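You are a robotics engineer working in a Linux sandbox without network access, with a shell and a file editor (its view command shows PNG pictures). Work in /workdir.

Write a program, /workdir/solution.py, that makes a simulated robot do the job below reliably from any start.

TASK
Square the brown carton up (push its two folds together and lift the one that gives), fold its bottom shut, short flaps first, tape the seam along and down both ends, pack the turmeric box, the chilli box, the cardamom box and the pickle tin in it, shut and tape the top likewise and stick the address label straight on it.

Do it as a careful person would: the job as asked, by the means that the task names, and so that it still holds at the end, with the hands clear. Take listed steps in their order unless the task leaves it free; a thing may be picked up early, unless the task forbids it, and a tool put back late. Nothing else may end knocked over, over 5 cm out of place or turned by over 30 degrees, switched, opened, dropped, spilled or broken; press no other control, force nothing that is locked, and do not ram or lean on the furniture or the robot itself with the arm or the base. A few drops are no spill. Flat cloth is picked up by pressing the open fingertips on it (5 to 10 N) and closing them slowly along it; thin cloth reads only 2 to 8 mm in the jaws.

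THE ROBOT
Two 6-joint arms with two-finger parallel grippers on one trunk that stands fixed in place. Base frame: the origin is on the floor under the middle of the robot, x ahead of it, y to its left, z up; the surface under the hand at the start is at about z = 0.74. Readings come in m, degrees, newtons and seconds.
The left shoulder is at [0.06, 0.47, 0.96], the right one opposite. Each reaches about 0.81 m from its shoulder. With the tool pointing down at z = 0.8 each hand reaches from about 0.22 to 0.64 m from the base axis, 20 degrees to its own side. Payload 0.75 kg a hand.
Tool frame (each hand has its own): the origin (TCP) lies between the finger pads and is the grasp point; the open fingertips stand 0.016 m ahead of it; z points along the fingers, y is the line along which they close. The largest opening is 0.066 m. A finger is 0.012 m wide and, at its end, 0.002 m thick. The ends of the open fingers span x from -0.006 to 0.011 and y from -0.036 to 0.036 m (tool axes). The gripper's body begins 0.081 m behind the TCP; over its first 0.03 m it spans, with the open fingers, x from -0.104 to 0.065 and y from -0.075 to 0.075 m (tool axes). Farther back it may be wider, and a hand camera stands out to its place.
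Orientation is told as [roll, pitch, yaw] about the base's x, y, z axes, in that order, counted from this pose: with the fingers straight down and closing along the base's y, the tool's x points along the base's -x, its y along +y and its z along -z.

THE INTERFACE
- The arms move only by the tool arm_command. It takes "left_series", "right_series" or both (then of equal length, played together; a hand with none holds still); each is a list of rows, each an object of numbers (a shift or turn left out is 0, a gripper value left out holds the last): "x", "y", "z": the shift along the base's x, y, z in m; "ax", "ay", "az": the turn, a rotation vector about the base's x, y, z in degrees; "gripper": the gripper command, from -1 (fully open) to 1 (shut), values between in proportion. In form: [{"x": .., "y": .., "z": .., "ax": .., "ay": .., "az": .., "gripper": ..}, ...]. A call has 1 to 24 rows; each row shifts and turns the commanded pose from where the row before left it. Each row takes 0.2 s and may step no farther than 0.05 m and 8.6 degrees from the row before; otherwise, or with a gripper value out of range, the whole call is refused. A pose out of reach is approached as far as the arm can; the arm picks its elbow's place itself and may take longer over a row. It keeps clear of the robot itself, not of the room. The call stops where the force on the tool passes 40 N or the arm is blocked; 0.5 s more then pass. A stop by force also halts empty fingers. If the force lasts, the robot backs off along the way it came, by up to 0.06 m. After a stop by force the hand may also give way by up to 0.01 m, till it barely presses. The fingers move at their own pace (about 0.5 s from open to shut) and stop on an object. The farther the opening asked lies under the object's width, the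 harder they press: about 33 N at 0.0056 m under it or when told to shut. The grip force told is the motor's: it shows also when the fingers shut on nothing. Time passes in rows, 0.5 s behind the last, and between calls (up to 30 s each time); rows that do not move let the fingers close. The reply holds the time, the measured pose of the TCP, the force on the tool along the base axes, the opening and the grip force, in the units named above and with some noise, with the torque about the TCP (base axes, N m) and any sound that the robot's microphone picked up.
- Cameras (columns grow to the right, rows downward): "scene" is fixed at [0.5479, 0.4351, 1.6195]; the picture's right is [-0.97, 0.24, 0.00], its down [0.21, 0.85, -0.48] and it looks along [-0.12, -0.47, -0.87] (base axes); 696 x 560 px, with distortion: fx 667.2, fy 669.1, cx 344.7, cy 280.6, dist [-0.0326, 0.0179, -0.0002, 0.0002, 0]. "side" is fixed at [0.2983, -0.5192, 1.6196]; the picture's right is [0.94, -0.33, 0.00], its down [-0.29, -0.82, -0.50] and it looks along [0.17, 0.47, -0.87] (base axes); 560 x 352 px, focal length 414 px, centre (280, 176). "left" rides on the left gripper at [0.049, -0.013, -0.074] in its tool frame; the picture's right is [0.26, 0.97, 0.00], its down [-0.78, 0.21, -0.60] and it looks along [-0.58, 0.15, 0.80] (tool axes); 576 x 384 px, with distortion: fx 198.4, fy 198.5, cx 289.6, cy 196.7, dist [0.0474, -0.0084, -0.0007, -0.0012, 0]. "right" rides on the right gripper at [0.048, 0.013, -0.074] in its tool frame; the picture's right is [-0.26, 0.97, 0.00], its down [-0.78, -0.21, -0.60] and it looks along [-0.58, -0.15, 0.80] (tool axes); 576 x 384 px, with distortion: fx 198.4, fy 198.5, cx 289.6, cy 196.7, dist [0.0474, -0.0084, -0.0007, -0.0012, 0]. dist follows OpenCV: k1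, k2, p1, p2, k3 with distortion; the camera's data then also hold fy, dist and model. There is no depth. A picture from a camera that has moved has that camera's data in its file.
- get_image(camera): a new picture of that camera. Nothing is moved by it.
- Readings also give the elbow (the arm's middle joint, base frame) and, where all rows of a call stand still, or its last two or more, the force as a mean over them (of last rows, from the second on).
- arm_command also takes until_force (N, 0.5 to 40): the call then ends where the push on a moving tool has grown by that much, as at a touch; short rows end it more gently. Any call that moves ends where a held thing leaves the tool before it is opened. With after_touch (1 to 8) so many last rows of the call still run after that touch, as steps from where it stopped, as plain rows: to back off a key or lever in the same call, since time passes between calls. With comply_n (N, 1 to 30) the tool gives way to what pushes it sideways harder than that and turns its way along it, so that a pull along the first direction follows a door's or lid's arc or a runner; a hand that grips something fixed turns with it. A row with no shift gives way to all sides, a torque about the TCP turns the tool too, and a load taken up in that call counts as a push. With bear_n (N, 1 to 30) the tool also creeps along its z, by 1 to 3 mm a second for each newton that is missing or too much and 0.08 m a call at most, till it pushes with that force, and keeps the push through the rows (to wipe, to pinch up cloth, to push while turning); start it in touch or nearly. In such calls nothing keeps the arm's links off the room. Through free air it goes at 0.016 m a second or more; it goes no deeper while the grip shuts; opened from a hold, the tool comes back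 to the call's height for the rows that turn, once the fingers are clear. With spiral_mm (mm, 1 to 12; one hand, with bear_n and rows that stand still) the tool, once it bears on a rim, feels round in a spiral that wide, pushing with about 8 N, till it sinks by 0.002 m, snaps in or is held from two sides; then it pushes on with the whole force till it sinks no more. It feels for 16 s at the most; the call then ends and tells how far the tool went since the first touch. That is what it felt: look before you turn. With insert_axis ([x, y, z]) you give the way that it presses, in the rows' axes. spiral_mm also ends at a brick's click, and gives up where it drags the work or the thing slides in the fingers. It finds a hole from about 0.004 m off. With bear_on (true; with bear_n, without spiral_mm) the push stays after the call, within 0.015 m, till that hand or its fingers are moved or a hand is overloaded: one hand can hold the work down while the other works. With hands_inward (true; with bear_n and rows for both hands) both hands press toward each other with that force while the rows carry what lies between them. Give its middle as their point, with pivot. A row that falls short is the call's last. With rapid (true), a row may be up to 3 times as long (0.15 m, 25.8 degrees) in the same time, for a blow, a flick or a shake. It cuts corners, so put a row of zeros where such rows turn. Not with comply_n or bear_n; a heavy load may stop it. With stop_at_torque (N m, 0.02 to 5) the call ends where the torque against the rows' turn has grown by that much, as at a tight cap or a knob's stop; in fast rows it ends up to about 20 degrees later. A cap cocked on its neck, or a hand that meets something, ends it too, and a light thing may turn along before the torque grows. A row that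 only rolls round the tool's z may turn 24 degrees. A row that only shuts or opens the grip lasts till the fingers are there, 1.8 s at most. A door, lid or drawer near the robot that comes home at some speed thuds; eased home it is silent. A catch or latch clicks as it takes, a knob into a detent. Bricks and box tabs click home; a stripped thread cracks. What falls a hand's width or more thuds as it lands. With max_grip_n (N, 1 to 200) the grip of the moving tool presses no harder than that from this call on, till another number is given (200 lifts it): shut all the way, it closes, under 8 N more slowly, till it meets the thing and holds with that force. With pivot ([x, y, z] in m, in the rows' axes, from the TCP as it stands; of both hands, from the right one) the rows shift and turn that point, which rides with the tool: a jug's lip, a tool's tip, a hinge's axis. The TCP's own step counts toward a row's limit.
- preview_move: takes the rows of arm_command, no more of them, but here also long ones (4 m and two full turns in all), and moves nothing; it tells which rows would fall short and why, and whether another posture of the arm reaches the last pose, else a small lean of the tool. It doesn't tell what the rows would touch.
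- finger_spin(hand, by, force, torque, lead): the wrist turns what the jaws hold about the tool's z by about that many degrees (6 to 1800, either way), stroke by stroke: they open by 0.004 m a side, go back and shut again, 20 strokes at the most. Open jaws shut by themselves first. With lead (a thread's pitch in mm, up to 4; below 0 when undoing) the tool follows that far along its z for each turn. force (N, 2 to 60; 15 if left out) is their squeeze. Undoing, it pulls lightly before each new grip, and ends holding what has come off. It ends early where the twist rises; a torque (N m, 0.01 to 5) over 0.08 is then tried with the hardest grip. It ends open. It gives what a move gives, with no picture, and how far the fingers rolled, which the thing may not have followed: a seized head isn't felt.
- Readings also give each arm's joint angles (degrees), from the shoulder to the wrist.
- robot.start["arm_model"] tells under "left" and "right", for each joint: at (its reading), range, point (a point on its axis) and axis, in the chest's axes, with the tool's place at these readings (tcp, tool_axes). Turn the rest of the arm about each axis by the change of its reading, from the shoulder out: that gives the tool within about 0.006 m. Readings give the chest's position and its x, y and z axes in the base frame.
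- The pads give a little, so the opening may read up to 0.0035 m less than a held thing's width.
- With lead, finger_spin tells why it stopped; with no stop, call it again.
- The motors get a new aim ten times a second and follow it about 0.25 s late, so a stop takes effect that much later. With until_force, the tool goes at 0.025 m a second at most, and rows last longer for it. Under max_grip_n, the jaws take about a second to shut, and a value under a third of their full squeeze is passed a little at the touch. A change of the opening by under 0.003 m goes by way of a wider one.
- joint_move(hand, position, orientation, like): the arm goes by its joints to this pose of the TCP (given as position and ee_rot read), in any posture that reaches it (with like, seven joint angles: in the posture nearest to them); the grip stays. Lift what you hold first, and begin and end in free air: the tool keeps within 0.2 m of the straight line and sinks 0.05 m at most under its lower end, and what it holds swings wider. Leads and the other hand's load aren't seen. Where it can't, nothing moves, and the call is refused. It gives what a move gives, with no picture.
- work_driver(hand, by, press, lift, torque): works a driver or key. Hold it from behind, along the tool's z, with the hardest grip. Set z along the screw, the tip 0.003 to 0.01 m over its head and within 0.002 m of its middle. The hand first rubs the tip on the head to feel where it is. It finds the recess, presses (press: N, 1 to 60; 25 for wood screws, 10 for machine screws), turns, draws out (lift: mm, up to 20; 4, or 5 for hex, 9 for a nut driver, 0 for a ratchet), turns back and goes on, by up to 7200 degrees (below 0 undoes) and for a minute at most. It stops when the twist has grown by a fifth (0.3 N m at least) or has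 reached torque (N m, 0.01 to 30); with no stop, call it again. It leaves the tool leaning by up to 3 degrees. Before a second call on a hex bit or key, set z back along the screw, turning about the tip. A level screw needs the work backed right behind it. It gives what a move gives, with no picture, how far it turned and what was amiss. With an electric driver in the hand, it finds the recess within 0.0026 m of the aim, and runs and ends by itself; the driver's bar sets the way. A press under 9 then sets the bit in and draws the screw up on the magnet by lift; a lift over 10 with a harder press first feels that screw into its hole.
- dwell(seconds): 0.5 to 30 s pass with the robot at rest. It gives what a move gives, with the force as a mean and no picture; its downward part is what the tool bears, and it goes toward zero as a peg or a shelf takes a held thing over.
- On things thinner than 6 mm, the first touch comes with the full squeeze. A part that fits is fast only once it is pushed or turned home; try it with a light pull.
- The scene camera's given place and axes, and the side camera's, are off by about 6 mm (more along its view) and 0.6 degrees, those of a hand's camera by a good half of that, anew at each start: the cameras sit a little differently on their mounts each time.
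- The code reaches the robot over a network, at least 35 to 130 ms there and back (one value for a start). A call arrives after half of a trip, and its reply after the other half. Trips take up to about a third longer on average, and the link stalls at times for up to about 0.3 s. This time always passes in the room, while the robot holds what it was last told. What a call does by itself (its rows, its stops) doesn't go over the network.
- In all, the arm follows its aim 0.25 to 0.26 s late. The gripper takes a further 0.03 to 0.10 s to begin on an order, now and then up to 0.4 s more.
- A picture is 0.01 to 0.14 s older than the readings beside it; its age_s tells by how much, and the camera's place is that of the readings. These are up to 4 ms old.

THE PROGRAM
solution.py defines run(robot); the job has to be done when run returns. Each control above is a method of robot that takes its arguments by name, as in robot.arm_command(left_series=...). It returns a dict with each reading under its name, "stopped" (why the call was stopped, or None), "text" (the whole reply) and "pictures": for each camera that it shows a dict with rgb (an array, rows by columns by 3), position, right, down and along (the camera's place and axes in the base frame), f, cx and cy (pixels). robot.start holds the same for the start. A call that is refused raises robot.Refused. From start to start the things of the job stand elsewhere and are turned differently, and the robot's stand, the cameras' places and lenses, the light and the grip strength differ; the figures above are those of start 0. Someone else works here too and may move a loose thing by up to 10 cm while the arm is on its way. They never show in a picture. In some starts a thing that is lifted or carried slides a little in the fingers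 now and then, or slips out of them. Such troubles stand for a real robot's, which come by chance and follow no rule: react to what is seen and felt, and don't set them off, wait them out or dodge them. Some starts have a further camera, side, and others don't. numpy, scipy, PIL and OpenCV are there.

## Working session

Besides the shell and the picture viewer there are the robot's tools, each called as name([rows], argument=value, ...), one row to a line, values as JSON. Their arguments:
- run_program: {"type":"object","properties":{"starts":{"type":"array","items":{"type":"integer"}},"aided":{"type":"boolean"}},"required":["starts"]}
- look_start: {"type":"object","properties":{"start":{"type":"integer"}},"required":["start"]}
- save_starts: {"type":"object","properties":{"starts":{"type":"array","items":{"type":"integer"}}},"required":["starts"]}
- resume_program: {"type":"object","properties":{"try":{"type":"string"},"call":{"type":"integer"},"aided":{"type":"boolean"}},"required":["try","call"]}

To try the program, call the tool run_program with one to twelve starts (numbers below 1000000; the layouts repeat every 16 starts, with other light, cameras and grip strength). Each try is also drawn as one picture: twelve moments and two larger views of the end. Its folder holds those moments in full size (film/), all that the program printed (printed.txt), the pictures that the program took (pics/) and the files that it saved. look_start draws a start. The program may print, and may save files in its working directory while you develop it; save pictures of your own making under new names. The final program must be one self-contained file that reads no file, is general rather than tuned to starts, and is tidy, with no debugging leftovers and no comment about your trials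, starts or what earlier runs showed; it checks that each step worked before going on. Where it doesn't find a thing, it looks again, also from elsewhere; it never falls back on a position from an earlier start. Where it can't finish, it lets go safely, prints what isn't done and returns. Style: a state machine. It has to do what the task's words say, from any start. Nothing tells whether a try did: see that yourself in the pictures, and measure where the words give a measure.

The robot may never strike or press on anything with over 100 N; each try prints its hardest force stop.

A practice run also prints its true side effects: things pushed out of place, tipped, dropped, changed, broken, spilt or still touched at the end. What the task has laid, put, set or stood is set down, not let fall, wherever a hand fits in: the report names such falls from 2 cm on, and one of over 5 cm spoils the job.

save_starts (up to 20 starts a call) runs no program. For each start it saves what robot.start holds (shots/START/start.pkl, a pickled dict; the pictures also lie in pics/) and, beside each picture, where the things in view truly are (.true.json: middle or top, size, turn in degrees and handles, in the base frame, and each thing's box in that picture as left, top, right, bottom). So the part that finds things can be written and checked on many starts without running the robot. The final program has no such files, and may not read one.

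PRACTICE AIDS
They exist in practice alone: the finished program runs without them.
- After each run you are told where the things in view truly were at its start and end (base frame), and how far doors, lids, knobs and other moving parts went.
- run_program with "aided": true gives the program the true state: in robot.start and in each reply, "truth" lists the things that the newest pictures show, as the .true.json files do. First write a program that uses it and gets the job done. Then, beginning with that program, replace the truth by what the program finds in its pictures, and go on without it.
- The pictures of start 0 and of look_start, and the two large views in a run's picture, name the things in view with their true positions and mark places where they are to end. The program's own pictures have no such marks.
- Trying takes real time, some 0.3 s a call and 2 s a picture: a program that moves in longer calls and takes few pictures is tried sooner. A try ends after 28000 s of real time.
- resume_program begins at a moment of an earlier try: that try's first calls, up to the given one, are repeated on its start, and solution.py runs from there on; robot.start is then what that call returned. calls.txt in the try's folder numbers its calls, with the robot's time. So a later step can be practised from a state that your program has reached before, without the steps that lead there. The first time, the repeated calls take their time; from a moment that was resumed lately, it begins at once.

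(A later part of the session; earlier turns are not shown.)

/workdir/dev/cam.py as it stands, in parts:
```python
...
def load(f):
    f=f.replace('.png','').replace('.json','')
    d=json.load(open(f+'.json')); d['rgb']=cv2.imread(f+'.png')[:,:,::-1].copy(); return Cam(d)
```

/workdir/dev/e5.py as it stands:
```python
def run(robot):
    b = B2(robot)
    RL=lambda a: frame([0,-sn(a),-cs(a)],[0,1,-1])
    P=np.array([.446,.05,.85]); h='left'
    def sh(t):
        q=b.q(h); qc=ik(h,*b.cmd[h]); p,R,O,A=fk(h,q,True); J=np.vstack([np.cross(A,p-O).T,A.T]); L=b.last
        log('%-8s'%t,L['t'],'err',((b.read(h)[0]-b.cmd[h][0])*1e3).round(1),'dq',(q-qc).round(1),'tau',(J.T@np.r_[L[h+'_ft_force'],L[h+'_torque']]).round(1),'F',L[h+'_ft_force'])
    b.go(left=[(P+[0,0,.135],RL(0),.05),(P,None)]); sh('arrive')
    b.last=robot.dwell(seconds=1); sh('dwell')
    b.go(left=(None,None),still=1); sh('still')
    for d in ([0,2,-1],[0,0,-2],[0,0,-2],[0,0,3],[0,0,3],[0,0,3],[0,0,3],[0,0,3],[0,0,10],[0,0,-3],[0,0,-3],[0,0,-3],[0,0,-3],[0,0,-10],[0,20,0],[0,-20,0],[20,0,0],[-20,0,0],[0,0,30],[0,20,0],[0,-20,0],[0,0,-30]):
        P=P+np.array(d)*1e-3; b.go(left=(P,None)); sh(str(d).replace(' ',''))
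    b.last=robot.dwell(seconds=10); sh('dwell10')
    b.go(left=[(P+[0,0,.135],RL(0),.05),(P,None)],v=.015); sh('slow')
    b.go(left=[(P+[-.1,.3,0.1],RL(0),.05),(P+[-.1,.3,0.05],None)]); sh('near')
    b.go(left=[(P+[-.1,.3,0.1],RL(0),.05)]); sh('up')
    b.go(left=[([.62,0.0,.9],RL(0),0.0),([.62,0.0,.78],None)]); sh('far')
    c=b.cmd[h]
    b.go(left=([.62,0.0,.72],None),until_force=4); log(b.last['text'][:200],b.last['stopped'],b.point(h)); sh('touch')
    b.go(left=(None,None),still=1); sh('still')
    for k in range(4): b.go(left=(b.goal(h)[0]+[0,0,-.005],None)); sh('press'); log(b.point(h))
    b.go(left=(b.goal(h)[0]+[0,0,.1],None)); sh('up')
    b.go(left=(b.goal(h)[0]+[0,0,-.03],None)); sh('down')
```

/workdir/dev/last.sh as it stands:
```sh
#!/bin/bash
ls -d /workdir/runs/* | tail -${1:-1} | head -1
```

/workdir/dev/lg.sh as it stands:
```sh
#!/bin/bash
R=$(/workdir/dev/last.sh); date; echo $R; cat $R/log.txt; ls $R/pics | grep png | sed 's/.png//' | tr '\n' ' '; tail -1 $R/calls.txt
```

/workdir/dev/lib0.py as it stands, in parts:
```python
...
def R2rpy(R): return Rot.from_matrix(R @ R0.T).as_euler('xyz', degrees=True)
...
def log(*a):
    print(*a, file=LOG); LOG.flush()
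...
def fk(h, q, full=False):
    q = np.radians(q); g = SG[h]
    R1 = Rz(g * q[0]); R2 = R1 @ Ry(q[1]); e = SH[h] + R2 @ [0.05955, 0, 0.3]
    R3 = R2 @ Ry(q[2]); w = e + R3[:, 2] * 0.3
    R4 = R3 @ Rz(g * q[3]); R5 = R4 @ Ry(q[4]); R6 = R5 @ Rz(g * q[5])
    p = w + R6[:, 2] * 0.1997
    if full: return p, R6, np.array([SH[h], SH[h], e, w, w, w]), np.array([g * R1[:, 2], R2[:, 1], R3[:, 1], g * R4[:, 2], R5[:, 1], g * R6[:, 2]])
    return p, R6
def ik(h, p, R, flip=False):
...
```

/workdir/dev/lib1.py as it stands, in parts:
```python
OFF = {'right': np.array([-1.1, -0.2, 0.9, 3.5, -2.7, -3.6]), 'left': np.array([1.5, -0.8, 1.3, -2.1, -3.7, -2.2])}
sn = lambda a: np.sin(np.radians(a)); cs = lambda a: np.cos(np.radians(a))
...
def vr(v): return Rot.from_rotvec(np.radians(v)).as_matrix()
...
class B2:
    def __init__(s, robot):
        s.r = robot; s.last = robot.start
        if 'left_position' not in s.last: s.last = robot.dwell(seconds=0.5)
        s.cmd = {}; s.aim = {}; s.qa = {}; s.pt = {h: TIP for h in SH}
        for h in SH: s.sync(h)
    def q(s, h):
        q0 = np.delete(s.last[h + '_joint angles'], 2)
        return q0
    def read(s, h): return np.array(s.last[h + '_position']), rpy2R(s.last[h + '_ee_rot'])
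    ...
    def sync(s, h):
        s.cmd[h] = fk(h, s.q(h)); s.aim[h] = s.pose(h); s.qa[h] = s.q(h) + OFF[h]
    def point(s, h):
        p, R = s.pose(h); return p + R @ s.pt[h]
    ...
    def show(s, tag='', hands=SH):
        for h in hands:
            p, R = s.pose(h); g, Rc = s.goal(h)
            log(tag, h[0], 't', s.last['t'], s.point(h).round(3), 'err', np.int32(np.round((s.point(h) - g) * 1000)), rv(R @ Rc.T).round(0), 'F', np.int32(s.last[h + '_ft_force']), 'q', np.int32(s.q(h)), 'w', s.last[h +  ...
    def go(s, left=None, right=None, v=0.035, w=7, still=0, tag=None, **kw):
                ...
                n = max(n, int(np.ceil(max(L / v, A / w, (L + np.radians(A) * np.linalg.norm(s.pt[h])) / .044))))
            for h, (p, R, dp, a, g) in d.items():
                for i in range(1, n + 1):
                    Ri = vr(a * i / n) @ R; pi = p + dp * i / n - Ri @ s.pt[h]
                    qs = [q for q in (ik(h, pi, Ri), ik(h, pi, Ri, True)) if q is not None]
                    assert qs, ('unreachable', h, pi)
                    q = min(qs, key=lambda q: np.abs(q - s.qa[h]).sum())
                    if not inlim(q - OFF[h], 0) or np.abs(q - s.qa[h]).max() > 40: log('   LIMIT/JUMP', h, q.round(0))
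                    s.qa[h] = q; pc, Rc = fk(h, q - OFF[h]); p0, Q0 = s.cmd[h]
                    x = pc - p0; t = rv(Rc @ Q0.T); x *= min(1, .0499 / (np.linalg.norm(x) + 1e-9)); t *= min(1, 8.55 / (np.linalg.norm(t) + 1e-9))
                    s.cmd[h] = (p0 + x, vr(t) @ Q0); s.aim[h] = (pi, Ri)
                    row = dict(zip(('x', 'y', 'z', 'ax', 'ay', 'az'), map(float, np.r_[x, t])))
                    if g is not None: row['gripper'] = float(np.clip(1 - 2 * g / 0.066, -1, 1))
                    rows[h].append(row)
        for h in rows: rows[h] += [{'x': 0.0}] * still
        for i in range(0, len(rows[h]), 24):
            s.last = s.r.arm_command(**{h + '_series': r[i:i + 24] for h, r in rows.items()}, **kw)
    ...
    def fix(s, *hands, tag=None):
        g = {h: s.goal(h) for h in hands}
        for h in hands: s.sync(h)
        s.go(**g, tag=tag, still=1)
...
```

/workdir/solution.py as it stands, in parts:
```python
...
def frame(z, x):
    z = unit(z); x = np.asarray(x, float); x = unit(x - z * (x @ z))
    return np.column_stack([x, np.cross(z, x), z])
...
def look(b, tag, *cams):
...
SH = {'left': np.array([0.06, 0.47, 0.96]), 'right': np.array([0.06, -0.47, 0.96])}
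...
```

run_program(starts=[0], aided=true)

```text
start 0: the program crashed; ended at 0 s after 0 calls; force stops 0; side effects: none; picture: runs/006_start0/film.png
truly, at the start (base frame, m): brown carton middle [0.446, -0.085, 0.742], turned -90.0 degrees; turmeric box middle [0.313, 0.108, 0.757], turned -90.0 degrees; brown carton inside top [0.401, -0.085, 0.828], turned -90.0 degrees; chilli box middle [0.371, 0.229, 0.757], turned -142.0 degrees; cardamom box middle [0.453, 0.101, 0.755], turned 70.0 degrees; pickle tin middle [0.473, 0.26, 0.761], turned 174.0 degrees; address label middle [0.566, 0.165, 0.815], turned -90.0 degrees; brown carton left bottom flap middle [0.356, -0.05, 0.749], turned to 0.0 degrees (shut 90.0, open 0.0); brown carton front bottom flap middle [0.352, -0.085, 0.742], turned to 0.0 degrees (shut 90.0, open 0.0); brown carton left wall middle [0.446, -0.05, 0.749], turned to 2.0 degrees (shut 90.0, open 0.0); brown carton back bottom flap middle [0.352, -0.255, 0.752], turned to 0.0 degrees (shut 90.0, open 0.0); brown carton back wall middle [0.446, -0.255, 0.752], turned to 178.0 degrees (shut 90.0, open 0.0); brown carton left top flap middle [0.536, -0.05, 0.749], turned to 0.0 degrees (shut 90.0, open 0.0); brown carton front top flap middle [0.54, -0.085, 0.742], turned to 0.0 degrees (shut 90.0, open 0.0); brown carton back top flap middle [0.54, -0.255, 0.752], turned to 0.0 degrees (shut 90.0, open 0.0); label feeder middle [0.592, 0.165, 0.777], turned -90.0 degrees
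truly, at the end (base frame, m): brown carton middle [0.446, -0.085, 0.742], turned -90.0 degrees; turmeric box middle [0.313, 0.108, 0.757], turned -90.0 degrees; brown carton inside top [0.401, -0.085, 0.828], turned -90.0 degrees; chilli box middle [0.371, 0.229, 0.757], turned -142.0 degrees; cardamom box middle [0.453, 0.101, 0.755], turned 70.0 degrees; pickle tin middle [0.473, 0.26, 0.761], turned 174.0 degrees; address label middle [0.566, 0.165, 0.815], turned -90.0 degrees; brown carton left bottom flap middle [0.356, -0.05, 0.749], turned to 0.0 degrees (shut 90.0, open 0.0); brown carton front bottom flap middle [0.352, -0.085, 0.742], turned to 0.0 degrees (shut 90.0, open 0.0); brown carton left wall middle [0.446, -0.05, 0.749], turned to 2.0 degrees (shut 90.0, open 0.0); brown carton back bottom flap middle [0.352, -0.255, 0.752], turned to 0.0 degrees (shut 90.0, open 0.0); brown carton back wall middle [0.446, -0.255, 0.752], turned to 178.0 degrees (shut 90.0, open 0.0); brown carton left top flap middle [0.536, -0.05, 0.749], turned to 0.0 degrees (shut 90.0, open 0.0); brown carton front top flap middle [0.54, -0.085, 0.742], turned to 0.0 degrees (shut 90.0, open 0.0); brown carton back top flap middle [0.54, -0.255, 0.752], turned to 0.0 degrees (shut 90.0, open 0.0); label feeder middle [0.592, 0.165, 0.777], turned -90.0 degrees
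truly, parts that move: brown carton left bottom flap turns from 90 (shut) to 0 (open) degrees: 0 at the start, 0 to 0 on the way, 0 at the end; brown carton front bottom flap turns from 90 (shut) to 0 (open) degrees: 0 at the start, 0 to 0 on the way, 0 at the end; brown carton left wall turns from 90 (shut) to 0 (open) degrees: 2 at the start, 2 to 2 on the way, 2 at the end; brown carton back bottom flap turns from 90 (shut) to 0 (open) degrees: 0 at the start, 0 to 0 on the way, 0 at the end; brown carton back wall turns from 90 (shut) to 0 (open) degrees: 178 at the start, 178 to 178 on the way, 178 at the end; brown carton left top flap turns from 90 (shut) to 0 (open) degrees: 0 at the start, 0 to 0 on the way, 0 at the end; brown carton front top flap turns from 90 (shut) to 0 (open) degrees: 0 at the start, 0 to 0 on the way, 0 at the end; brown carton back top flap turns from 90 (shut) to 0 (open) degrees: 0 at the start, 0 to 0 on the way, 0 at the end
Traceback (most recent call last):
  File "solution.py", line 161, in run
    b.go(left=[(P+[0,0,.135],RL(0),.05),(P,None)]); sh('arrive')
    ~~~~^^^^^^^^^^^^^^^^^^^^^^^^^^^^^^^^^^^^^^^^^^
  File "solution.py", line 131, in go
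    assert qs, ('unreachable', h, pi)
           ^^
AssertionError: ('unreachable', 'left', array([0.4366, 0.0549, 1.0042]))
```

```bash
cd /workdir && dev/lg.sh
```

```text
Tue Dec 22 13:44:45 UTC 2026
/workdir/runs/006_start0
000_left 000_right 000_scene 000_side tail: cannot open '/workdir/runs/006_start0/calls.txt' for reading: No such file or directory
```

View /workdir/v/a.png

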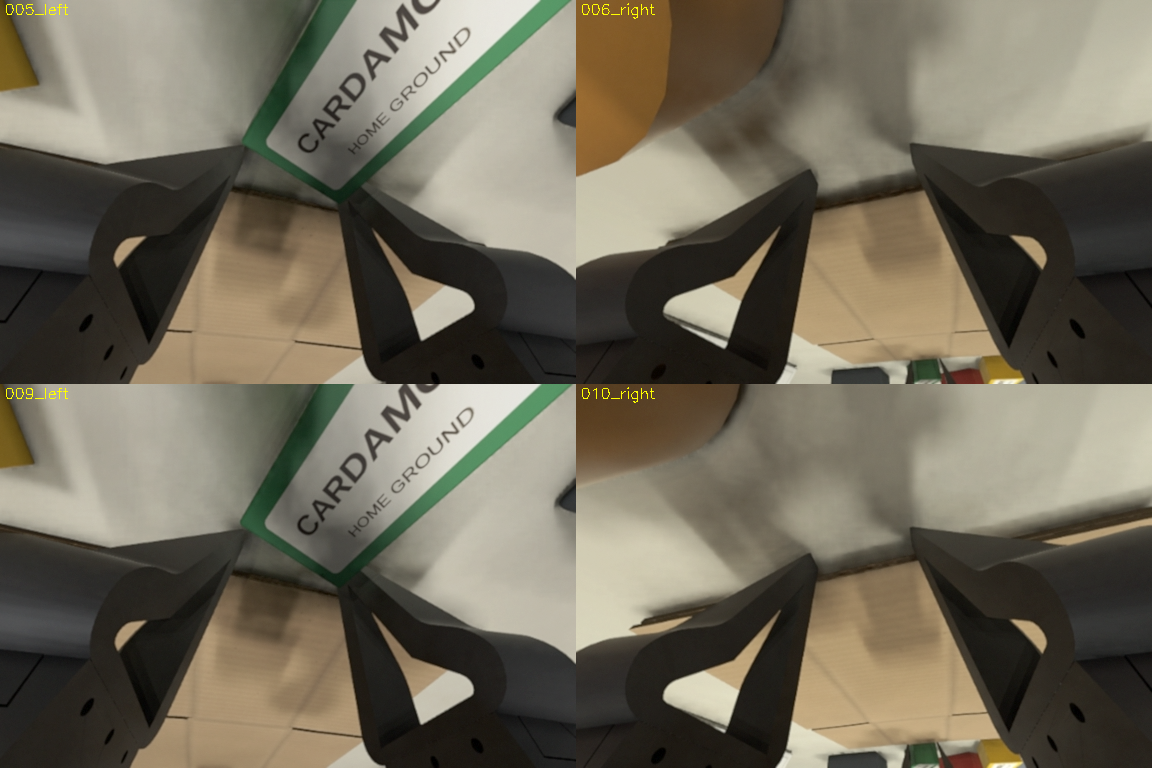

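```bash
cd /workdir && cat > dev/dry.py <<'E'
import sys,os,pickle,runpy,numpy as np,json
os.chdir('/tmp'); G=runpy.run_path('/workdir/solution.py'); fk,ik,vr,R2rpy=G['fk'],G['ik'],G['vr'],G['R2rpy']
class Fake:
    class Refused(Exception): pass
    def __init__(s):
        s.start=pickle.load(open(os.environ.get('ST') or '/workdir/shots/0/start.pkl','rb')); s.L=dict(s.start)
        s.q={h:np.delete(s.start[h+'_joint angles'],2) for h in ('left','right')}; s.c={h:fk(h,s.q[h]) for h in s.q}
    def arm_command(s,**k):
        for h in s.q:
            for r in k.get(h+'_series',[]):
                p,R=s.c[h]; s.c[h]=(p+[r.get(a,0) for a in 'xyz'],vr([r.get('a'+a,0) for a in 'xyz'])@R)
                s.q[h]=min((ik(h,*s.c[h],f) for f in (0,1)),key=lambda q:abs(q-s.q[h]).sum())
                if s.q[h][2]<25: print('near stretch',h,s.c[h][0])
                if 'gripper' in r: s.L[h+'_gripper_width']=(1-r['gripper'])*.033
            s.L[h+'_joint angles']=list(np.insert(s.q[h],2,0)); s.L[h+'_position']=list(s.c[h][0]); s.L[h+'_ee_rot']=list(R2rpy(s.c[h][1]))
        return dict(s.L)
    def dwell(s,**k): return dict(s.L)
    def get_image(s,**k): return {'pictures':s.start.get('pictures'),'truth':[]}
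G['run'](Fake())
L=[l for l in open('/tmp/log.txt') if 'LIMIT' in l]; print(''.join(L[:12]),'dry ok')
E
cat > dev/mk.sh <<'E'
#!/bin/bash
cd /workdir; cat dev/lib0.py dev/lib1.py "$@" > solution.py; python3 dev/dry.py 2>&1 | tail -20; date
E
sed -i 's/P=np.array(\[.446,.05,.85\])/P=np.array([.42,.1,.85])/; s/\[0,0,.135\]/[0,0,.08]/g; s/\[.62,0.0,/[.55,0.35,/g' dev/e5.py; dev/mk.sh dev/e5.py
```

```text
 dry ok
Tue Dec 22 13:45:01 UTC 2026
```

run_program(starts=[0], aided=true)

```text
start 0: the program ran to its end; ended at 53 s after 38 calls; force stops 0; side effects: none; picture: runs/007_start0/film.png
truly, at the start (base frame, m): brown carton middle [0.446, -0.085, 0.742], turned -90.0 degrees; turmeric box middle [0.313, 0.108, 0.757], turned -90.0 degrees; brown carton inside top [0.401, -0.085, 0.828], turned -90.0 degrees; chilli box middle [0.371, 0.229, 0.757], turned -142.0 degrees; cardamom box middle [0.453, 0.101, 0.755], turned 70.0 degrees; pickle tin middle [0.473, 0.26, 0.761], turned 174.0 degrees; address label middle [0.566, 0.165, 0.815], turned -90.0 degrees; brown carton left bottom flap middle [0.356, -0.05, 0.749], turned to 0.0 degrees (shut 90.0, open 0.0); brown carton front bottom flap middle [0.352, -0.085, 0.742], turned to 0.0 degrees (shut 90.0, open 0.0); brown carton left wall middle [0.446, -0.05, 0.749], turned to 2.0 degrees (shut 90.0, open 0.0); brown carton back bottom flap middle [0.352, -0.255, 0.752], turned to 0.0 degrees (shut 90.0, open 0.0); brown carton back wall middle [0.446, -0.255, 0.752], turned to 178.0 degrees (shut 90.0, open 0.0); brown carton left top flap middle [0.536, -0.05, 0.749], turned to 0.0 degrees (shut 90.0, open 0.0); brown carton front top flap middle [0.54, -0.085, 0.742],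 turned to 0.0 degrees (shut 90.0, open 0.0); brown carton back top flap middle [0.54, -0.255, 0.752], turned to 0.0 degrees (shut 90.0, open 0.0); label feeder middle [0.592, 0.165, 0.777], turned -90.0 degrees
truly, at the end (base frame, m): brown carton middle [0.446, -0.085, 0.742], turned -90.0 degrees; turmeric box middle [0.313, 0.108, 0.757], turned -90.0 degrees; brown carton inside top [0.401, -0.085, 0.828], turned -90.0 degrees; chilli box middle [0.371, 0.229, 0.757], turned -142.0 degrees; cardamom box middle [0.453, 0.101, 0.755], turned 70.0 degrees; pickle tin middle [0.473, 0.26, 0.761], turned 174.0 degrees; address label middle [0.566, 0.165, 0.815], turned -90.0 degrees; label feeder middle [0.592, 0.165, 0.777], turned -90.0 degrees; brown carton left bottom flap middle [0.356, -0.05, 0.749], turned to 0.0 degrees (shut 90.0, open 0.0); brown carton front bottom flap middle [0.352, -0.085, 0.742], turned to 0.0 degrees (shut 90.0, open 0.0); brown carton left wall middle [0.446, -0.05, 0.749], turned to 2.0 degrees (shut 90.0, open 0.0); brown carton back bottom flap middle [0.352, -0.255, 0.752], turned to 0.0 degrees (shut 90.0, open 0.0); brown carton back wall middle [0.446, -0.255, 0.752], turned to 178.0 degrees (shut 90.0, open 0.0); brown carton left top flap middle [0.536, -0.05, 0.749], turned to 0.0 degrees (shut 90.0, open 0.0); brown carton front top flap middle [0.54, -0.085, 0.742], turned to 0.0 degrees (shut 90.0, open 0.0); brown carton back top flap middle [0.54, -0.255, 0.752], turned to 0.0 degrees (shut 90.0, open 0.0)
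truly, parts that move: brown carton left bottom flap turns from 90 (shut) to 0 (open) degrees: 0 at the start, 0 to 0 on the way, 0 at the end; brown carton front bottom flap turns from 90 (shut) to 0 (open) degrees: 0 at the start, 0 to 0 on the way, 0 at the end; brown carton left wall turns from 90 (shut) to 0 (open) degrees: 2 at the start, 2 to 2 on the way, 2 at the end; brown carton back bottom flap turns from 90 (shut) to 0 (open) degrees: 0 at the start, 0 to 0 on the way, 0 at the end; brown carton back wall turns from 90 (shut) to 0 (open) degrees: 178 at the start, 178 to 178 on the way, 178 at the end; brown carton left top flap turns from 90 (shut) to 0 (open) degrees: 0 at the start, 0 to 0 on the way, 0 at the end; brown carton front top flap turns from 90 (shut) to 0 (open) degrees: 0 at the start, 0 to 0 on the way, 0 at the end; brown carton back top flap turns from 90 (shut) to 0 (open) degrees: 0 at the start, 0 to 0 on the way, 0 at the end
```

```bash
cd /workdir && dev/lg.sh
```

```text
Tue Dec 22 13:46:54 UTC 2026
/workdir/runs/007_start0
arrive   3.8 err [ 0.2 -0.8  3. ] dq [-0.4  0.6 -1.4  1.3  1.7 -0.9] tau [-0.4 -1.3 -1.  -0.2 -0.1  0.1] F [1.3, -0.3, 2.5]
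dwell    5.4 err [ 0.3 -0.5  1.9] dq [-0.5  0.6 -1.3  1.3  1.6 -1. ] tau [-0.2 -1.  -0.1 -0.1  0.3  0.1] F [-1.0, 1.4, 2.1]
still    6.3 err [ 0.3 -0.4  1.7] dq [-0.5  0.6 -1.3  1.3  1.6 -1. ] tau [-0.2 -0.9 -0.3 -0.1  0.2  0. ] F [-0.2, 0.7, 1.9]
[0,2,-1] 7.2 err [-0.8 -0.4 -1.1] dq [-0.4  0.8 -1.1  1.3  1.5 -1. ] tau [ 0.8 -1.7 -1.9  0.3 -0.7 -0. ] F [1.9, -4.2, 2.7]
[0,0,-2] 8.0 err [-1.1 -0.  -0.9] dq [-0.4  0.6 -0.9  1.3  1.3 -0.9] tau [ 0.5 -0.9 -1.7  0.2 -0.9 -0.1] F [3.2, -4.3, 0.9]
[0,0,-2] 8.8 err [-1.   0.1  0.1] dq [-0.4  0.5 -0.8  1.3  1.3 -0.9] tau [ 0.1 -1.  -1.3  0.1 -0.5 -0. ] F [2.5, -2.6, 1.6]
[0,0,3]  9.6 err [-1.4  0.6 -3.1] dq [-0.4  0.7 -0.6  1.3  1.1 -0.9] tau [-0.  -0.4 -0.6 -0.  -0.4 -0.1] F [1.3, -1.0, 0.3]
[0,0,3]  10.3 err [-2.1  1.2 -5.7] dq [-0.5  0.9 -0.4  1.3  0.9 -0.8] tau [-0.3 -0.1 -0.6 -0.1 -0.5 -0.1] F [2.1, -1.0, -0.5]
[0,0,3]  11.1 err [-3.6  2.5 -8.9] dq [-0.5  1.1 -0.2  1.3  1.  -0.8] tau [ 0.   1.1  0.3 -0.  -0.3 -0. ] F [0.6, -0.5, -2.6]
[0,0,3]  11.9 err [ -4.    3.1 -11.5] dq [-0.5  1.3  0.1  1.3  0.8 -0.8] tau [ 0.2  1.  -0.3  0.1 -0.8 -0.1] F [2.2, -2.5, -2.8]
[0,0,3]  12.7 err [ -5.1   4.6 -13.4] dq [-0.5  1.5  0.1  1.2  1.1 -0.8] tau [-0.3  1.8  0.9 -0.1 -0.2  0.1] F [0.2, 0.5, -3.8]
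[0,0,10] 13.4 err [ -5.3   5.  -13.7] dq [-0.5  1.4  0.2  1.2  1.1 -0.8] tau [ 0.2  2.1  0.8  0.1 -0.4 -0. ] F [0.4, -1.1, -4.6]
[0,0,-3] 14.2 err [-4.5  4.  -9.7] dq [-0.5  1.3 -0.1  1.2  1.6 -0.8] tau [-0.8  1.6  1.5 -0.4  0.6 -0. ] F [-0.7, 3.1, -2.5]
[0,0,-3] 15.0 err [-3.5  3.  -6.5] dq [-0.5  1.1 -0.5  1.2  1.5 -0.8] tau [-0.6  0.6  0.1 -0.1 -0.1 -0. ] F [1.6, 0.0, -1.2]
[0,0,-3] 15.7 err [-2.1  1.7 -3.5] dq [-0.5  0.9 -0.7  1.2  1.5 -0.8] tau [ 0.5 -0.8 -1.9  0.3 -1.1  0. ] F [3.8, -5.1, 0.7]
[0,0,-3] 16.5 err [-1.7  1.4 -1.9] dq [-0.5  0.7 -0.7  1.2  1.3 -0.8] tau [-0.1 -1.1 -1.8  0.  -0.9  0. ] F [3.8, -3.6, 1.4]
[0,0,-10] 17.3 err [-0.8  0.7  3.7] dq [-0.5  0.  -0.7  1.2  1.4 -0.8] tau [ 0.2 -1.4 -1.   0.1 -0.1 -0. ] F [0.6, -1.0, 2.8]
[0,20,0] 18.1 err [-3.6  1.6 -9.1] dq [-0.3  1.5 -0.7  1.1  1.5 -0.6] tau [-0.8 -0.4 -3.2 -0.1 -2.4  0.1] F [9.7, -7.4, -1.6]
[0,-20,0] 18.8 err [-2.6  5.1  0.5] dq [-0.7 -0.2  0.3  1.2  1.2 -1.1] tau [ 0.5  0.7  2.9  0.1  2.  -0.1] F [-8.0, 6.8, 0.4]
[20,0,0] 19.6 err [-4.1  4.2  0. ] dq [-0.4 -0.1  0.3  1.1  1.3 -0.4] tau [0.1 1.1 3.2 0.  2.2 0.1] F [-8.4, 7.6, -0.1]
[-20,0,0] 20.4 err [-0.6  4.7 -8.8] dq [-0.8  1.5 -0.8  1.1  1.6 -1.2] tau [ 0.1  0.  -3.2 -0.  -2.7 -0.1] F [9.6, -9.5, -2.7]
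[0,0,30] 21.2 err [ -2.    5.8 -14.9] dq [-0.7  1.8 -0.2  1.1  1.1 -0.9] tau [-0.1  1.7  0.8 -0.2 -0.2 -0.1] F [0.7, -0.1, -3.6]
[0,20,0] 22.1 err [ -1.5   1.1 -10.4] dq [-0.4  2.  -1.2  1.1  1.6 -0.5] tau [-0.4 -0.1 -3.1 -0.  -2.5  0.1] F [9.7, -8.3, -1.6]
[0,-20,0] 22.8 err [-1.6  4.2 -2.2] dq [-0.7  0.3  0.   1.1  1.1 -0.9] tau [-0.1  1.4  3.3 -0.2  2.1 -0.1] F [-7.6, 8.1, -1.5]
[0,0,-30] 23.6 err [-0.   2.6  2.9] dq [-0.6 -0.1 -0.5  1.1  1.3 -0.8] tau [-0.3 -1.3 -0.9 -0.1 -0.1  0. ] F [1.1, -0.2, 2.5]
dwell10  34.2 err [-0.9  2.9  0.2] dq [-0.6  0.1 -0.2  1.1  1.1 -0.8] tau [ 0.  -0.6 -0.2 -0.   0.2 -0. ] F [-0.4, 0.4, 1.5]
slow     37.1 err [-0.4  1.8  3.7] dq [-0.6  0.  -0.7  1.2  1.5 -0.7] tau [ 0.3 -1.7 -1.1  0.1 -0.1  0.1] F [0.3, -1.3, 3.4]
near     40.1 err [-2.  -0.8  6.4] dq [-0.4 -0.3 -1.1  0.9  2.4 -1. ] tau [ 0.3 -0.5 -0.7  0.2 -0.1  0.1] F [0.4, -1.3, 2.0]
up       41.1 err [-3.8  0.5 -2.2] dq [-0.6  0.9 -0.4  0.9  1.8 -0.8] tau [ 0.2  0.9  1.3  0.1  0.1 -0.1] F [-1.2, -0.3, -3.9]
far      44.0 err [-1.8 -0.1  2.8] dq [-0.3  0.4 -1.4  1.   2.4 -0.8] tau [-0.1 -1.  -0.6 -0.   0.  -0. ] F [0.7, 0.2, 2.0]
STOP l t 46.6 [0.547 0.35  0.741] err [-3  0 21] [-1.  2. -0.] F [-2  1 -1] q [ 12  47  75   3  61 -74] w 0.0 stopped in row 2 (left hand): the force on the tool changed by as much as was asked; the commanded pose now lies on the row's line, as far along as the tool got [('stopped in row 2 (left hand)', "the force on the tool changed by as much as was asked; the commanded pose now lies on the row's line, as far along as the tool got")]
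t: 46.6
left_position: [0.5421, 0.3558, 0.7568]
left_ee_rot: [-5.5, -1.3, -85.1]
left_ft_force: [-2.4, 1.1, -1.4]
left_torque: [-0.02, -0.12, 0.05]
left_gripper_width: 0.0
left_finger_force: 25.6
left stopped in row 2 (left hand): the force on the tool changed by as much as was asked; the commanded pose now lies on the row's line, as far along as the tool got [0.5467 0.3497 0.7413]
touch    46.6 err [ 0.4 -0.   0.1] dq [ 0.  0. -0.  0.  0.  0.] tau [-0.3  1.1  1.1 -0.1  0.4  0. ] F [-2.4, 1.1, -1.4]
still    47.6 err [-0.5  0.3  0.1] dq [-0.   0.  -0.   0.   0.2  0. ] tau [-0.4 -1.  -2.1 -0.1 -1.2 -0. ] F [6.4, -0.7, -0.5]
press    48.4 err [-0.5  0.3  5.2] dq [-0.  -0.7  0.1 -0.   0.7  0. ] tau [-0.5 -3.1 -2.4 -0.2 -0.5  0. ] F [3.8, 0.2, 5.2]
[0.5461 0.3499 0.7417]
press    49.2 err [-0.4  0.3 10.2] dq [-0.  -1.3  0.2 -0.   1.1  0. ] tau [ 0.3 -5.4 -2.5  0.2  0.4  0.1] F [0.1, -0.7, 11.4]
[0.5464 0.3498 0.7417]
press    50.1 err [-0.3  0.3 15.2] dq [-0.  -1.8  0.2 -0.   1.6  0. ] tau [ 0.4 -5.3 -0.3  0.1  2.   0. ] F [-8.2, 1.0, 14.3]
[0.5464 0.3498 0.7417]
press    50.8 err [-0.2  0.3 20.3] dq [-0.  -2.4  0.3 -0.   2.2  0.1] tau [-0.1 -7.7  0.4 -0.1  3.5  0.1] F [-14.3, 3.4, 22.1]
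[0.5464 0.3498 0.7417]
up       52.0 err [-4.4  1.5 -8.9] dq [ 0.   1.   0.  -0.1  0.6  0.1] tau [ 0.1  2.2  0.9 -0.  -0.3 -0. ] F [0.7, -0.4, -4.7]
down     52.8 err [0.7 0.7 9.9] dq [-0.  -0.9 -0.4 -0.1  1.1  0.1] tau [ 0.  -1.1 -0.9  0.  -0.2  0. ] F [1.4, -0.5, 2.1]
000_left 000_right 000_scene 000_side 38 52.8 s arm_command
```

```bash
cd /workdir
python3 - <<'E'
s=open('dev/lib1.py').read()
s=s.replace("TIP = ","PLAY = np.array([.15, .85, .45, .05, .15, .15])\nTIP = ")
s=s.replace("s.cmd = {}; s.aim","s.d = {h: np.zeros(6) for h in SH}; s.cmd = {}; s.aim")
s=s.replace("s.cmd[h] = fk(h, s.q(h)); s.aim","s.cmd[h] = fk(h, s.q(h) + PLAY * s.d[h]); s.aim")
s=s.replace("s.qa[h] = q; pc, Rc = fk(h, q - OFF[h]);","s.d[h] = np.clip(s.d[h] + (q - s.qa[h]) / .15, -1, 1); s.qa[h] = q; pc, Rc = fk(h, q - OFF[h] + PLAY * s.d[h]);")
s=s.replace("/ .044","/ .04")
open('dev/lib1.py','w').write(s)
E
cat > dev/e4.py <<'E'
def run(robot):
    b = B2(robot)
    X=0.446; yA=0.035; yB=-0.205; yC=-0.375; Z=0.743
    RR=lambda a: frame([0,sn(a),-cs(a)],[0,-1,-1])
    RL=lambda a: frame([0,-sn(a),-cs(a)],[0,1,-1])
    b.go(left=[([X,yA+0.009,0.86],RL(15),.05),([X,yA+0.009,0.79],None)], right=[([X,yC-0.015,0.9],RR(5),.05),([X,yC-0.015,0.79],None)],tag='a')
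    b.fix('left','right',tag='fix')
    b.go(left=([X,yA+0.009,0.745],None), right=([X,yC-0.015,0.745],None),v=.01,tag='down')
    look(b,'down','left','right')
    b.go(right=([X,yC+0.0,0.746],None),v=.004,tag='push'); b.show('',['left'])
    look(b,'push','left','right')
    for a in (5,10,20,30,45):
        r=0.167
        b.go(right=([X,yB-r*cs(a)-.002,Z+r*sn(a)-.006],RR(5+a*.8)),left=(None,RL(min(25,max(15,a-20)))),v=.01,tag=a)
        look(b,a,'scene')
    look(b,a,'side','left','right')
    b.go(right=[([X,yC-.01,Z+.12],None),([X,yC-.01,1.0],None)],left=([X,yA+.06,.9],None),tag='rel')
    look(b,'rel','scene','side')
E
dev/mk.sh dev/e4.py
```

```text
 dry ok
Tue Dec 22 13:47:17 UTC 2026
```

run_program(starts=[0], aided=true)

```text
start 0: the program ran to its end; ended at 17 s after 24 calls; force stops 0; side effects: none; picture: runs/008_start0/film.png
truly, at the start (base frame, m): brown carton middle [0.446, -0.085, 0.742], turned -90.0 degrees; turmeric box middle [0.313, 0.108, 0.757], turned -90.0 degrees; brown carton inside top [0.401, -0.085, 0.828], turned -90.0 degrees; chilli box middle [0.371, 0.229, 0.757], turned -142.0 degrees; cardamom box middle [0.453, 0.101, 0.755], turned 70.0 degrees; pickle tin middle [0.473, 0.26, 0.761], turned 174.0 degrees; address label middle [0.566, 0.165, 0.815], turned -90.0 degrees; brown carton left bottom flap middle [0.356, -0.05, 0.749], turned to 0.0 degrees (shut 90.0, open 0.0); brown carton front bottom flap middle [0.352, -0.085, 0.742], turned to 0.0 degrees (shut 90.0, open 0.0); brown carton left wall middle [0.446, -0.05, 0.749], turned to 2.0 degrees (shut 90.0, open 0.0); brown carton back bottom flap middle [0.352, -0.255, 0.752], turned to 0.0 degrees (shut 90.0, open 0.0); brown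 carton back wall middle [0.446, -0.255, 0.752], turned to 178.0 degrees (shut 90.0, open 0.0); brown carton left top flap middle [0.536, -0.05, 0.749], turned to 0.0 degrees (shut 90.0, open 0.0); brown carton front top flap middle [0.54, -0.085, 0.742], turned to 0.0 degrees (shut 90.0, open 0.0); brown carton back top flap middle [0.54, -0.255, 0.752], turned to 0.0 degrees (shut 90.0, open 0.0); label feeder middle [0.592, 0.165, 0.777], turned -90.0 degrees
truly, at the end (base frame, m): brown carton middle [0.446, -0.079, 0.742], turned -90.0 degrees; turmeric box middle [0.313, 0.108, 0.757], turned -90.0 degrees; brown carton inside top [0.401, -0.079, 0.828], turned -90.0 degrees; chilli box middle [0.371, 0.229, 0.757], turned -142.0 degrees; cardamom box middle [0.453, 0.101, 0.755], turned 70.0 degrees; pickle tin middle [0.473, 0.26, 0.761], turned 174.0 degrees; address label middle [0.566, 0.165, 0.815], turned -90.0 degrees; label feeder middle [0.592, 0.165, 0.777], turned -90.0 degrees; brown carton left wall middle [0.446, -0.044, 0.749], turned to 2.0 degrees (shut 90.0, open 0.0); brown carton left bottom flap middle [0.356, -0.044, 0.749], turned to 0.0 degrees (shut 90.0, open 0.0); brown carton left top flap middle [0.536, -0.044, 0.749], turned to 0.0 degrees (shut 90.0, open 0.0); brown carton front bottom flap middle [0.352, -0.079, 0.742], turned to 0.0 degrees (shut 90.0, open 0.0); brown carton front top flap middle [0.54, -0.079, 0.742], turned to 0.0 degrees (shut 90.0, open 0.0); red tape gun middle [0.455, -0.506, 0.769], turned 10.0 degrees; brown carton back wall middle [0.446, -0.249, 0.752], turned to 178.0 degrees (shut 90.0, open 0.0); brown carton back bottom flap middle [0.352, -0.249, 0.752], turned to 0.0 degrees (shut 90.0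, open 0.0)
truly, parts that move: brown carton left bottom flap turns from 90 (shut) to 0 (open) degrees: 0 at the start, 0 to 0 on the way, 0 at the end; brown carton front bottom flap turns from 90 (shut) to 0 (open) degrees: 0 at the start, 0 to 0 on the way, 0 at the end; brown carton left wall turns from 90 (shut) to 0 (open) degrees: 2 at the start, 2 to 2 on the way, 2 at the end; brown carton back bottom flap turns from 90 (shut) to 0 (open) degrees: 0 at the start, 0 to 0 on the way, 0 at the end; brown carton back wall turns from 90 (shut) to 0 (open) degrees: 178 at the start, 178 to 178 on the way, 178 at the end; brown carton left top flap turns from 90 (shut) to 0 (open) degrees: 0 at the start, 0 to 0 on the way, 0 at the end; brown carton front top flap turns from 90 (shut) to 0 (open) degrees: 0 at the start, 0 to 0 on the way, 0 at the end; brown carton back top flap turns from 90 (shut) to 0 (open) degrees: 0 at the start, 0 to 0 on the way, 0 at the end
```

```bash
cd /workdir && dev/lg.sh
```

```text
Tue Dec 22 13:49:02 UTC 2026
/workdir/runs/008_start0
a l t 4.0 [0.442 0.048 0.779] err [ -4   4 -11] [ 1.  3. -0.] F [0 0 2] q [ 41  49  63  16  62 -51] w 0.0499  
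a r t 4.0 [ 0.44  -0.39   0.792] err [-6  0  2] [0. 3. 0.] F [1 0 3] q [ 10  23 108   4  52 -82] w 0.05  
fix l t 4.9 [0.447 0.044 0.791] err [1 0 1] [-0. -0.  0.] F [10 -9 -3] q [ 42  48  65  15  59 -50] w 0.0499  
fix r t 4.9 [ 0.448 -0.391  0.792] err [ 2 -1  2] [ 0. -1.  0.] F [ 8  1 -4] q [ 10  23 109   3  48 -82] w 0.05  
down l t 6.5 [0.444 0.046 0.746] err [-2  2  1] [-0. -0.  0.] F [ 0 -1  2] q [ 42  51  67  15  54 -51] w 0.0499  
down r t 6.5 [ 0.445 -0.392  0.744] err [-1 -2 -1] [-0. -0. -0.] F [2 0 3] q [ 10  29 110   4  41 -83] w 0.05  
LOOK down  bbf=0 btf=0 bw=178 fbf=0 ftf=0 lbf=0 ltf=0 lw=2 rbf=0 rtf=0 rw=2 | brown carton [0.446, -0.085, 0.742] yaw -90.0 tilt 0 | red tape gun [0.455, -0.506, 0.769] yaw 10.0 tilt 0 
push r t 8.1 [ 0.445 -0.376  0.744] err [-1 -1 -2] [ 0. -0.  0.] F [-6 -2  2] q [ 12  30 109   4  41 -81] w 0.05  
 l t 8.1 [0.444 0.046 0.746] err [-2  2  1] [-0. -0.  0.] F [0 0 2] q [ 42  51  67  15  54 -51] w 0.0499  
LOOK push  bbf=0 bw=178 lbf=0 ltf=0 lw=2 rbf=0 rtf=0 rw=2 | brown carton [0.446, -0.083, 0.742] yaw -90.0 tilt 0 | red tape gun [0.455, -0.506, 0.769] yaw 10.0 tilt 0 
5 l t 9.0 [0.444 0.046 0.746] err [-2  2  1] [-0. -0.  0.] F [ 0 -1  2] q [ 42  51  67  15  54 -51] w 0.0499  
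5 r t 9.0 [ 0.447 -0.373  0.753] err [1 0 2] [ 0. -0.  0.] F [ 7  2 -4] q [ 10  28 109  10  42 -87] w 0.05  
LOOK 5  bbf=0 bw=178 lbf=0 ltf=0 lw=2 rbf=0 rtf=0 rw=2 | brown carton [0.446, -0.078, 0.742] yaw -90.0 tilt 0 | red tape gun [0.455, -0.506, 0.769] yaw 10.0 tilt 0 
10 l t 10.1 [0.443 0.046 0.745] err [-3  2  0] [-0. -0.  0.] F [0 1 3] q [ 42  51  67  15  54 -51] w 0.0499  
10 r t 10.1 [ 0.447 -0.371  0.767] err [1 1 1] [ 0. -0. -0.] F [ 7  1 -5] q [  8  27 110  16  43 -93] w 0.05  
LOOK 10  bw=178 fbf=0 lbf=0 ltf=0 lw=2 rbf=0 rtf=0 rw=2 | brown carton [0.446, -0.078, 0.742] yaw -90.0 tilt 0 | red tape gun [0.455, -0.506, 0.769] yaw 10.0 tilt 0 
20 l t 11.5 [0.443 0.046 0.745] err [-3  2  0] [-0. -0.  0.] F [0 0 2] q [ 42  51  67  15  54 -51] w 0.0499  
20 r t 11.5 [ 0.445 -0.363  0.795] err [-1  1  1] [ 0. -0. -0.] F [ 6  2 -4] q [   5   23  110   26   49 -102] w 0.05  
LOOK 20  bw=178 fbf=0 lbf=0 ltf=0 lw=2 rbf=0 rtf=0 rw=2 | brown carton [0.446, -0.078, 0.742] yaw -90.0 tilt 0 | red tape gun [0.455, -0.506, 0.769] yaw 10.0 tilt 0 
30 l t 12.8 [0.443 0.047 0.745] err [-3  3  0] [ 0. -0.  0.] F [0 0 2] q [ 42  52  67  15  54 -51] w 0.0499  
30 r t 12.8 [ 0.443 -0.351  0.819] err [-3  1 -2] [ 0.  0. -1.] F [-1  1 -4] q [   3   22  110   34   54 -109] w 0.05  
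LOOK 30  bw=178 fbf=0 lbf=0 ltf=0 lw=2 rbf=0 rtf=0 rw=2 | brown carton [0.446, -0.078, 0.742] yaw -90.0 tilt 0 | red tape gun [0.455, -0.506, 0.769] yaw 10.0 tilt 0 
45 l t 14.5 [0.443 0.045 0.747] err [-3  1  2] [ 0. -0.  0.] F [ 8 -7 -4] q [ 39  48  75  30  44 -65] w 0.0499  
45 r t 14.5 [ 0.448 -0.324  0.855] err [2 1 0] [-0. -0. -1.] F [ 0  0 -4] q [   2   20  110   46   61 -116] w 0.05  
LOOK 45  bw=178 fbf=0 ftf=0 lbf=0 ltf=0 lw=2 rbf=0 rtf=0 rw=2 | brown carton [0.446, -0.079, 0.742] yaw -90.0 tilt 0 
LOOK 45  bbf=0 btf=0 bw=178 fbf=0 ftf=0 lbf=0 ltf=0 lw=2 rbf=0 rtf=0 rw=2 | brown carton [0.446, -0.079, 0.742] yaw -90.0 tilt 0 
rel l t 17.1 [0.447 0.092 0.905] err [ 1 -3  5] [-0. -1.  0.] F [ 0  0 -4] q [ 35  29  78  25  61 -61] w 0.0499  
rel r t 17.1 [ 0.448 -0.385  1.   ] err [2 0 0] [ 0. -0. -0.] F [-1  0 -4] q [  -7    8   97   37   85 -103] w 0.05  
LOOK rel  bw=178 fbf=0 ftf=0 lbf=0 ltf=0 lw=2 rtf=0 | brown carton [0.446, -0.079, 0.742] yaw -90.0 tilt 0 | red tape gun [0.455, -0.506, 0.769] yaw 10.0 tilt 0 
000_left 000_right 000_scene 000_side 005_left 006_right 008_left 009_right 011_scene 013_scene 015_scene 017_scene 019_scene 020_side 021_left 022_right 024_scene 025_side 24 17.3 s get_image
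```

```bash
cd /workdir && cat > dev/e4.py <<'E'
def run(robot):
    b = B2(robot)
    X=0.446; yA=0.035; yB=-0.205; yC=-0.375; Z=0.743
    RR=lambda a: frame([0,sn(a),-cs(a)],[0,-1,-1])
    RL=lambda a: frame([0,-sn(a),-cs(a)],[0,1,-1])
    b.go(left=[([X,yA+0.009,0.86],RL(15),.05),([X,yA+0.009,0.79],None)], right=[([X,yC-0.015,0.9],RR(12),.05),([X,yC-0.015,0.79],None)])
    b.fix('left','right')
    b.go(left=([X,yA+0.009,0.744],None), right=([X,yC-0.015,0.745],None),v=.01,tag='down')
    b.go(right=([X,yC+0.03,0.746],None),v=.004,until_force=10); b.show('',['left'])
    th=look(b,'push','left','right')
    y=b.point('right')[1]; yB=th['brown carton']['centre'][1]-.12; r=yB-y-.004
    for a in (5,10,20,30,45):
        b.go(right=([X,yB-r*cs(a),Z+r*sn(a)],RR(12+a*.8)),left=(None,RL(min(25,max(15,a-20)))),v=.005,tag=a)
        look(b,a,'scene')
    look(b,a,'side','left','right')
    b.go(right=[([X,yC-.01,Z+.12],None),([X,yC-.01,1.0],None)],left=([X,yA+.06,.9],None),tag='rel')
    look(b,'rel','scene','side')
E
dev/mk.sh dev/e4.py
```

```text
Traceback (most recent call last):
  File "/workdir/dev/dry.py", line 19, in <module>
    G['run'](Fake())
    ~~~~~~~~^^^^^^^^
  File "/workdir/solution.py", line 165, in run
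    y=b.point('right')[1]; yB=th['brown carton']['centre'][1]-.12; r=yB-y-.004
                              ~~^^^^^^^^^^^^^^^^
KeyError: 'brown carton'
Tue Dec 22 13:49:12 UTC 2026
```

run_program(starts=[0], aided=true)

```text
start 0: the program ran to its end; ended at 21 s after 22 calls; force stops 0; side effects: none; picture: runs/009_start0/film.png
truly, at the start (base frame, m): brown carton middle [0.446, -0.085, 0.742], turned -90.0 degrees; turmeric box middle [0.313, 0.108, 0.757], turned -90.0 degrees; brown carton inside top [0.401, -0.085, 0.828], turned -90.0 degrees; chilli box middle [0.371, 0.229, 0.757], turned -142.0 degrees; cardamom box middle [0.453, 0.101, 0.755], turned 70.0 degrees; pickle tin middle [0.473, 0.26, 0.761], turned 174.0 degrees; address label middle [0.566, 0.165, 0.815], turned -90.0 degrees; brown carton left bottom flap middle [0.356, -0.05, 0.749], turned to 0.0 degrees (shut 90.0, open 0.0); brown carton front bottom flap middle [0.352, -0.085, 0.742], turned to 0.0 degrees (shut 90.0, open 0.0); brown carton left wall middle [0.446, -0.05, 0.749], turned to 2.0 degrees (shut 90.0, open 0.0); brown carton back bottom flap middle [0.352, -0.255, 0.752], turned to 0.0 degrees (shut 90.0, open 0.0); brown carton back wall middle [0.446, -0.255, 0.752], turned to 178.0 degrees (shut 90.0, open 0.0); brown carton left top flap middle [0.536, -0.05, 0.749], turned to 0.0 degrees (shut 90.0, open 0.0); brown carton front top flap middle [0.54, -0.085, 0.742], turned to 0.0 degrees (shut 90.0, open 0.0); brown carton back top flap middle [0.54, -0.255, 0.752], turned to 0.0 degrees (shut 90.0, open 0.0); label feeder middle [0.592, 0.165, 0.777], turned -90.0 degrees
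truly, at the end (base frame, m): brown carton middle [0.449, -0.079, 0.742], turned -90.0 degrees; turmeric box middle [0.313, 0.108, 0.757], turned -90.0 degrees; brown carton inside top [0.404, -0.079, 0.828], turned -90.0 degrees; chilli box middle [0.371, 0.229, 0.757], turned -142.0 degrees; cardamom box middle [0.453, 0.101, 0.755], turned 70.0 degrees; pickle tin middle [0.473, 0.26, 0.761], turned 174.0 degrees; address label middle [0.566, 0.165, 0.815], turned -90.0 degrees; label feeder middle [0.592, 0.165, 0.777], turned -90.0 degrees; brown carton left wall middle [0.449, -0.044, 0.749], turned to 2.0 degrees (shut 90.0, open 0.0); brown carton left bottom flap middle [0.359, -0.044, 0.749], turned to 0.0 degrees (shut 90.0, open 0.0); brown carton left top flap middle [0.539, -0.045, 0.749], turned to 0.0 degrees (shut 90.0, open 0.0); brown carton front bottom flap middle [0.355, -0.079, 0.742], turned to 0.0 degrees (shut 90.0, open 0.0); red tape gun middle [0.455, -0.506, 0.769], turned 10.0 degrees; brown carton front top flap middle [0.542, -0.08, 0.742], turned to -0.0 degrees (shut 90.0, open 0.0); brown carton back wall middle [0.447, -0.249, 0.752], turned to 178.0 degrees (shut 90.0, open 0.0); brown carton back bottom flap middle [0.354, -0.249, 0.752], turned to 0.0 degrees (shut 90.0, open 0.0)
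truly, parts that move: brown carton left bottom flap turns from 90 (shut) to 0 (open) degrees: 0 at the start, 0 to 0 on the way, 0 at the end; brown carton front bottom flap turns from 90 (shut) to 0 (open) degrees: 0 at the start, 0 to 0 on the way, 0 at the end; brown carton left wall turns from 90 (shut) to 0 (open) degrees: 2 at the start, 2 to 2 on the way, 2 at the end; brown carton back bottom flap turns from 90 (shut) to 0 (open) degrees: 0 at the start, 0 to 0 on the way, 0 at the end; brown carton back wall turns from 90 (shut) to 0 (open) degrees: 178 at the start, 178 to 178 on the way, 178 at the end; brown carton left top flap turns from 90 (shut) to 0 (open) degrees: 0 at the start, 0 to 0 on the way, 0 at the end; brown carton front top flap turns from 90 (shut) to 0 (open) degrees: 0 at the start, 0 to 0 on the way, -0 at the end; brown carton back top flap turns from 90 (shut) to 0 (open) degrees: 0 at the start, 0 to 0 on the way, 0 at the end
```

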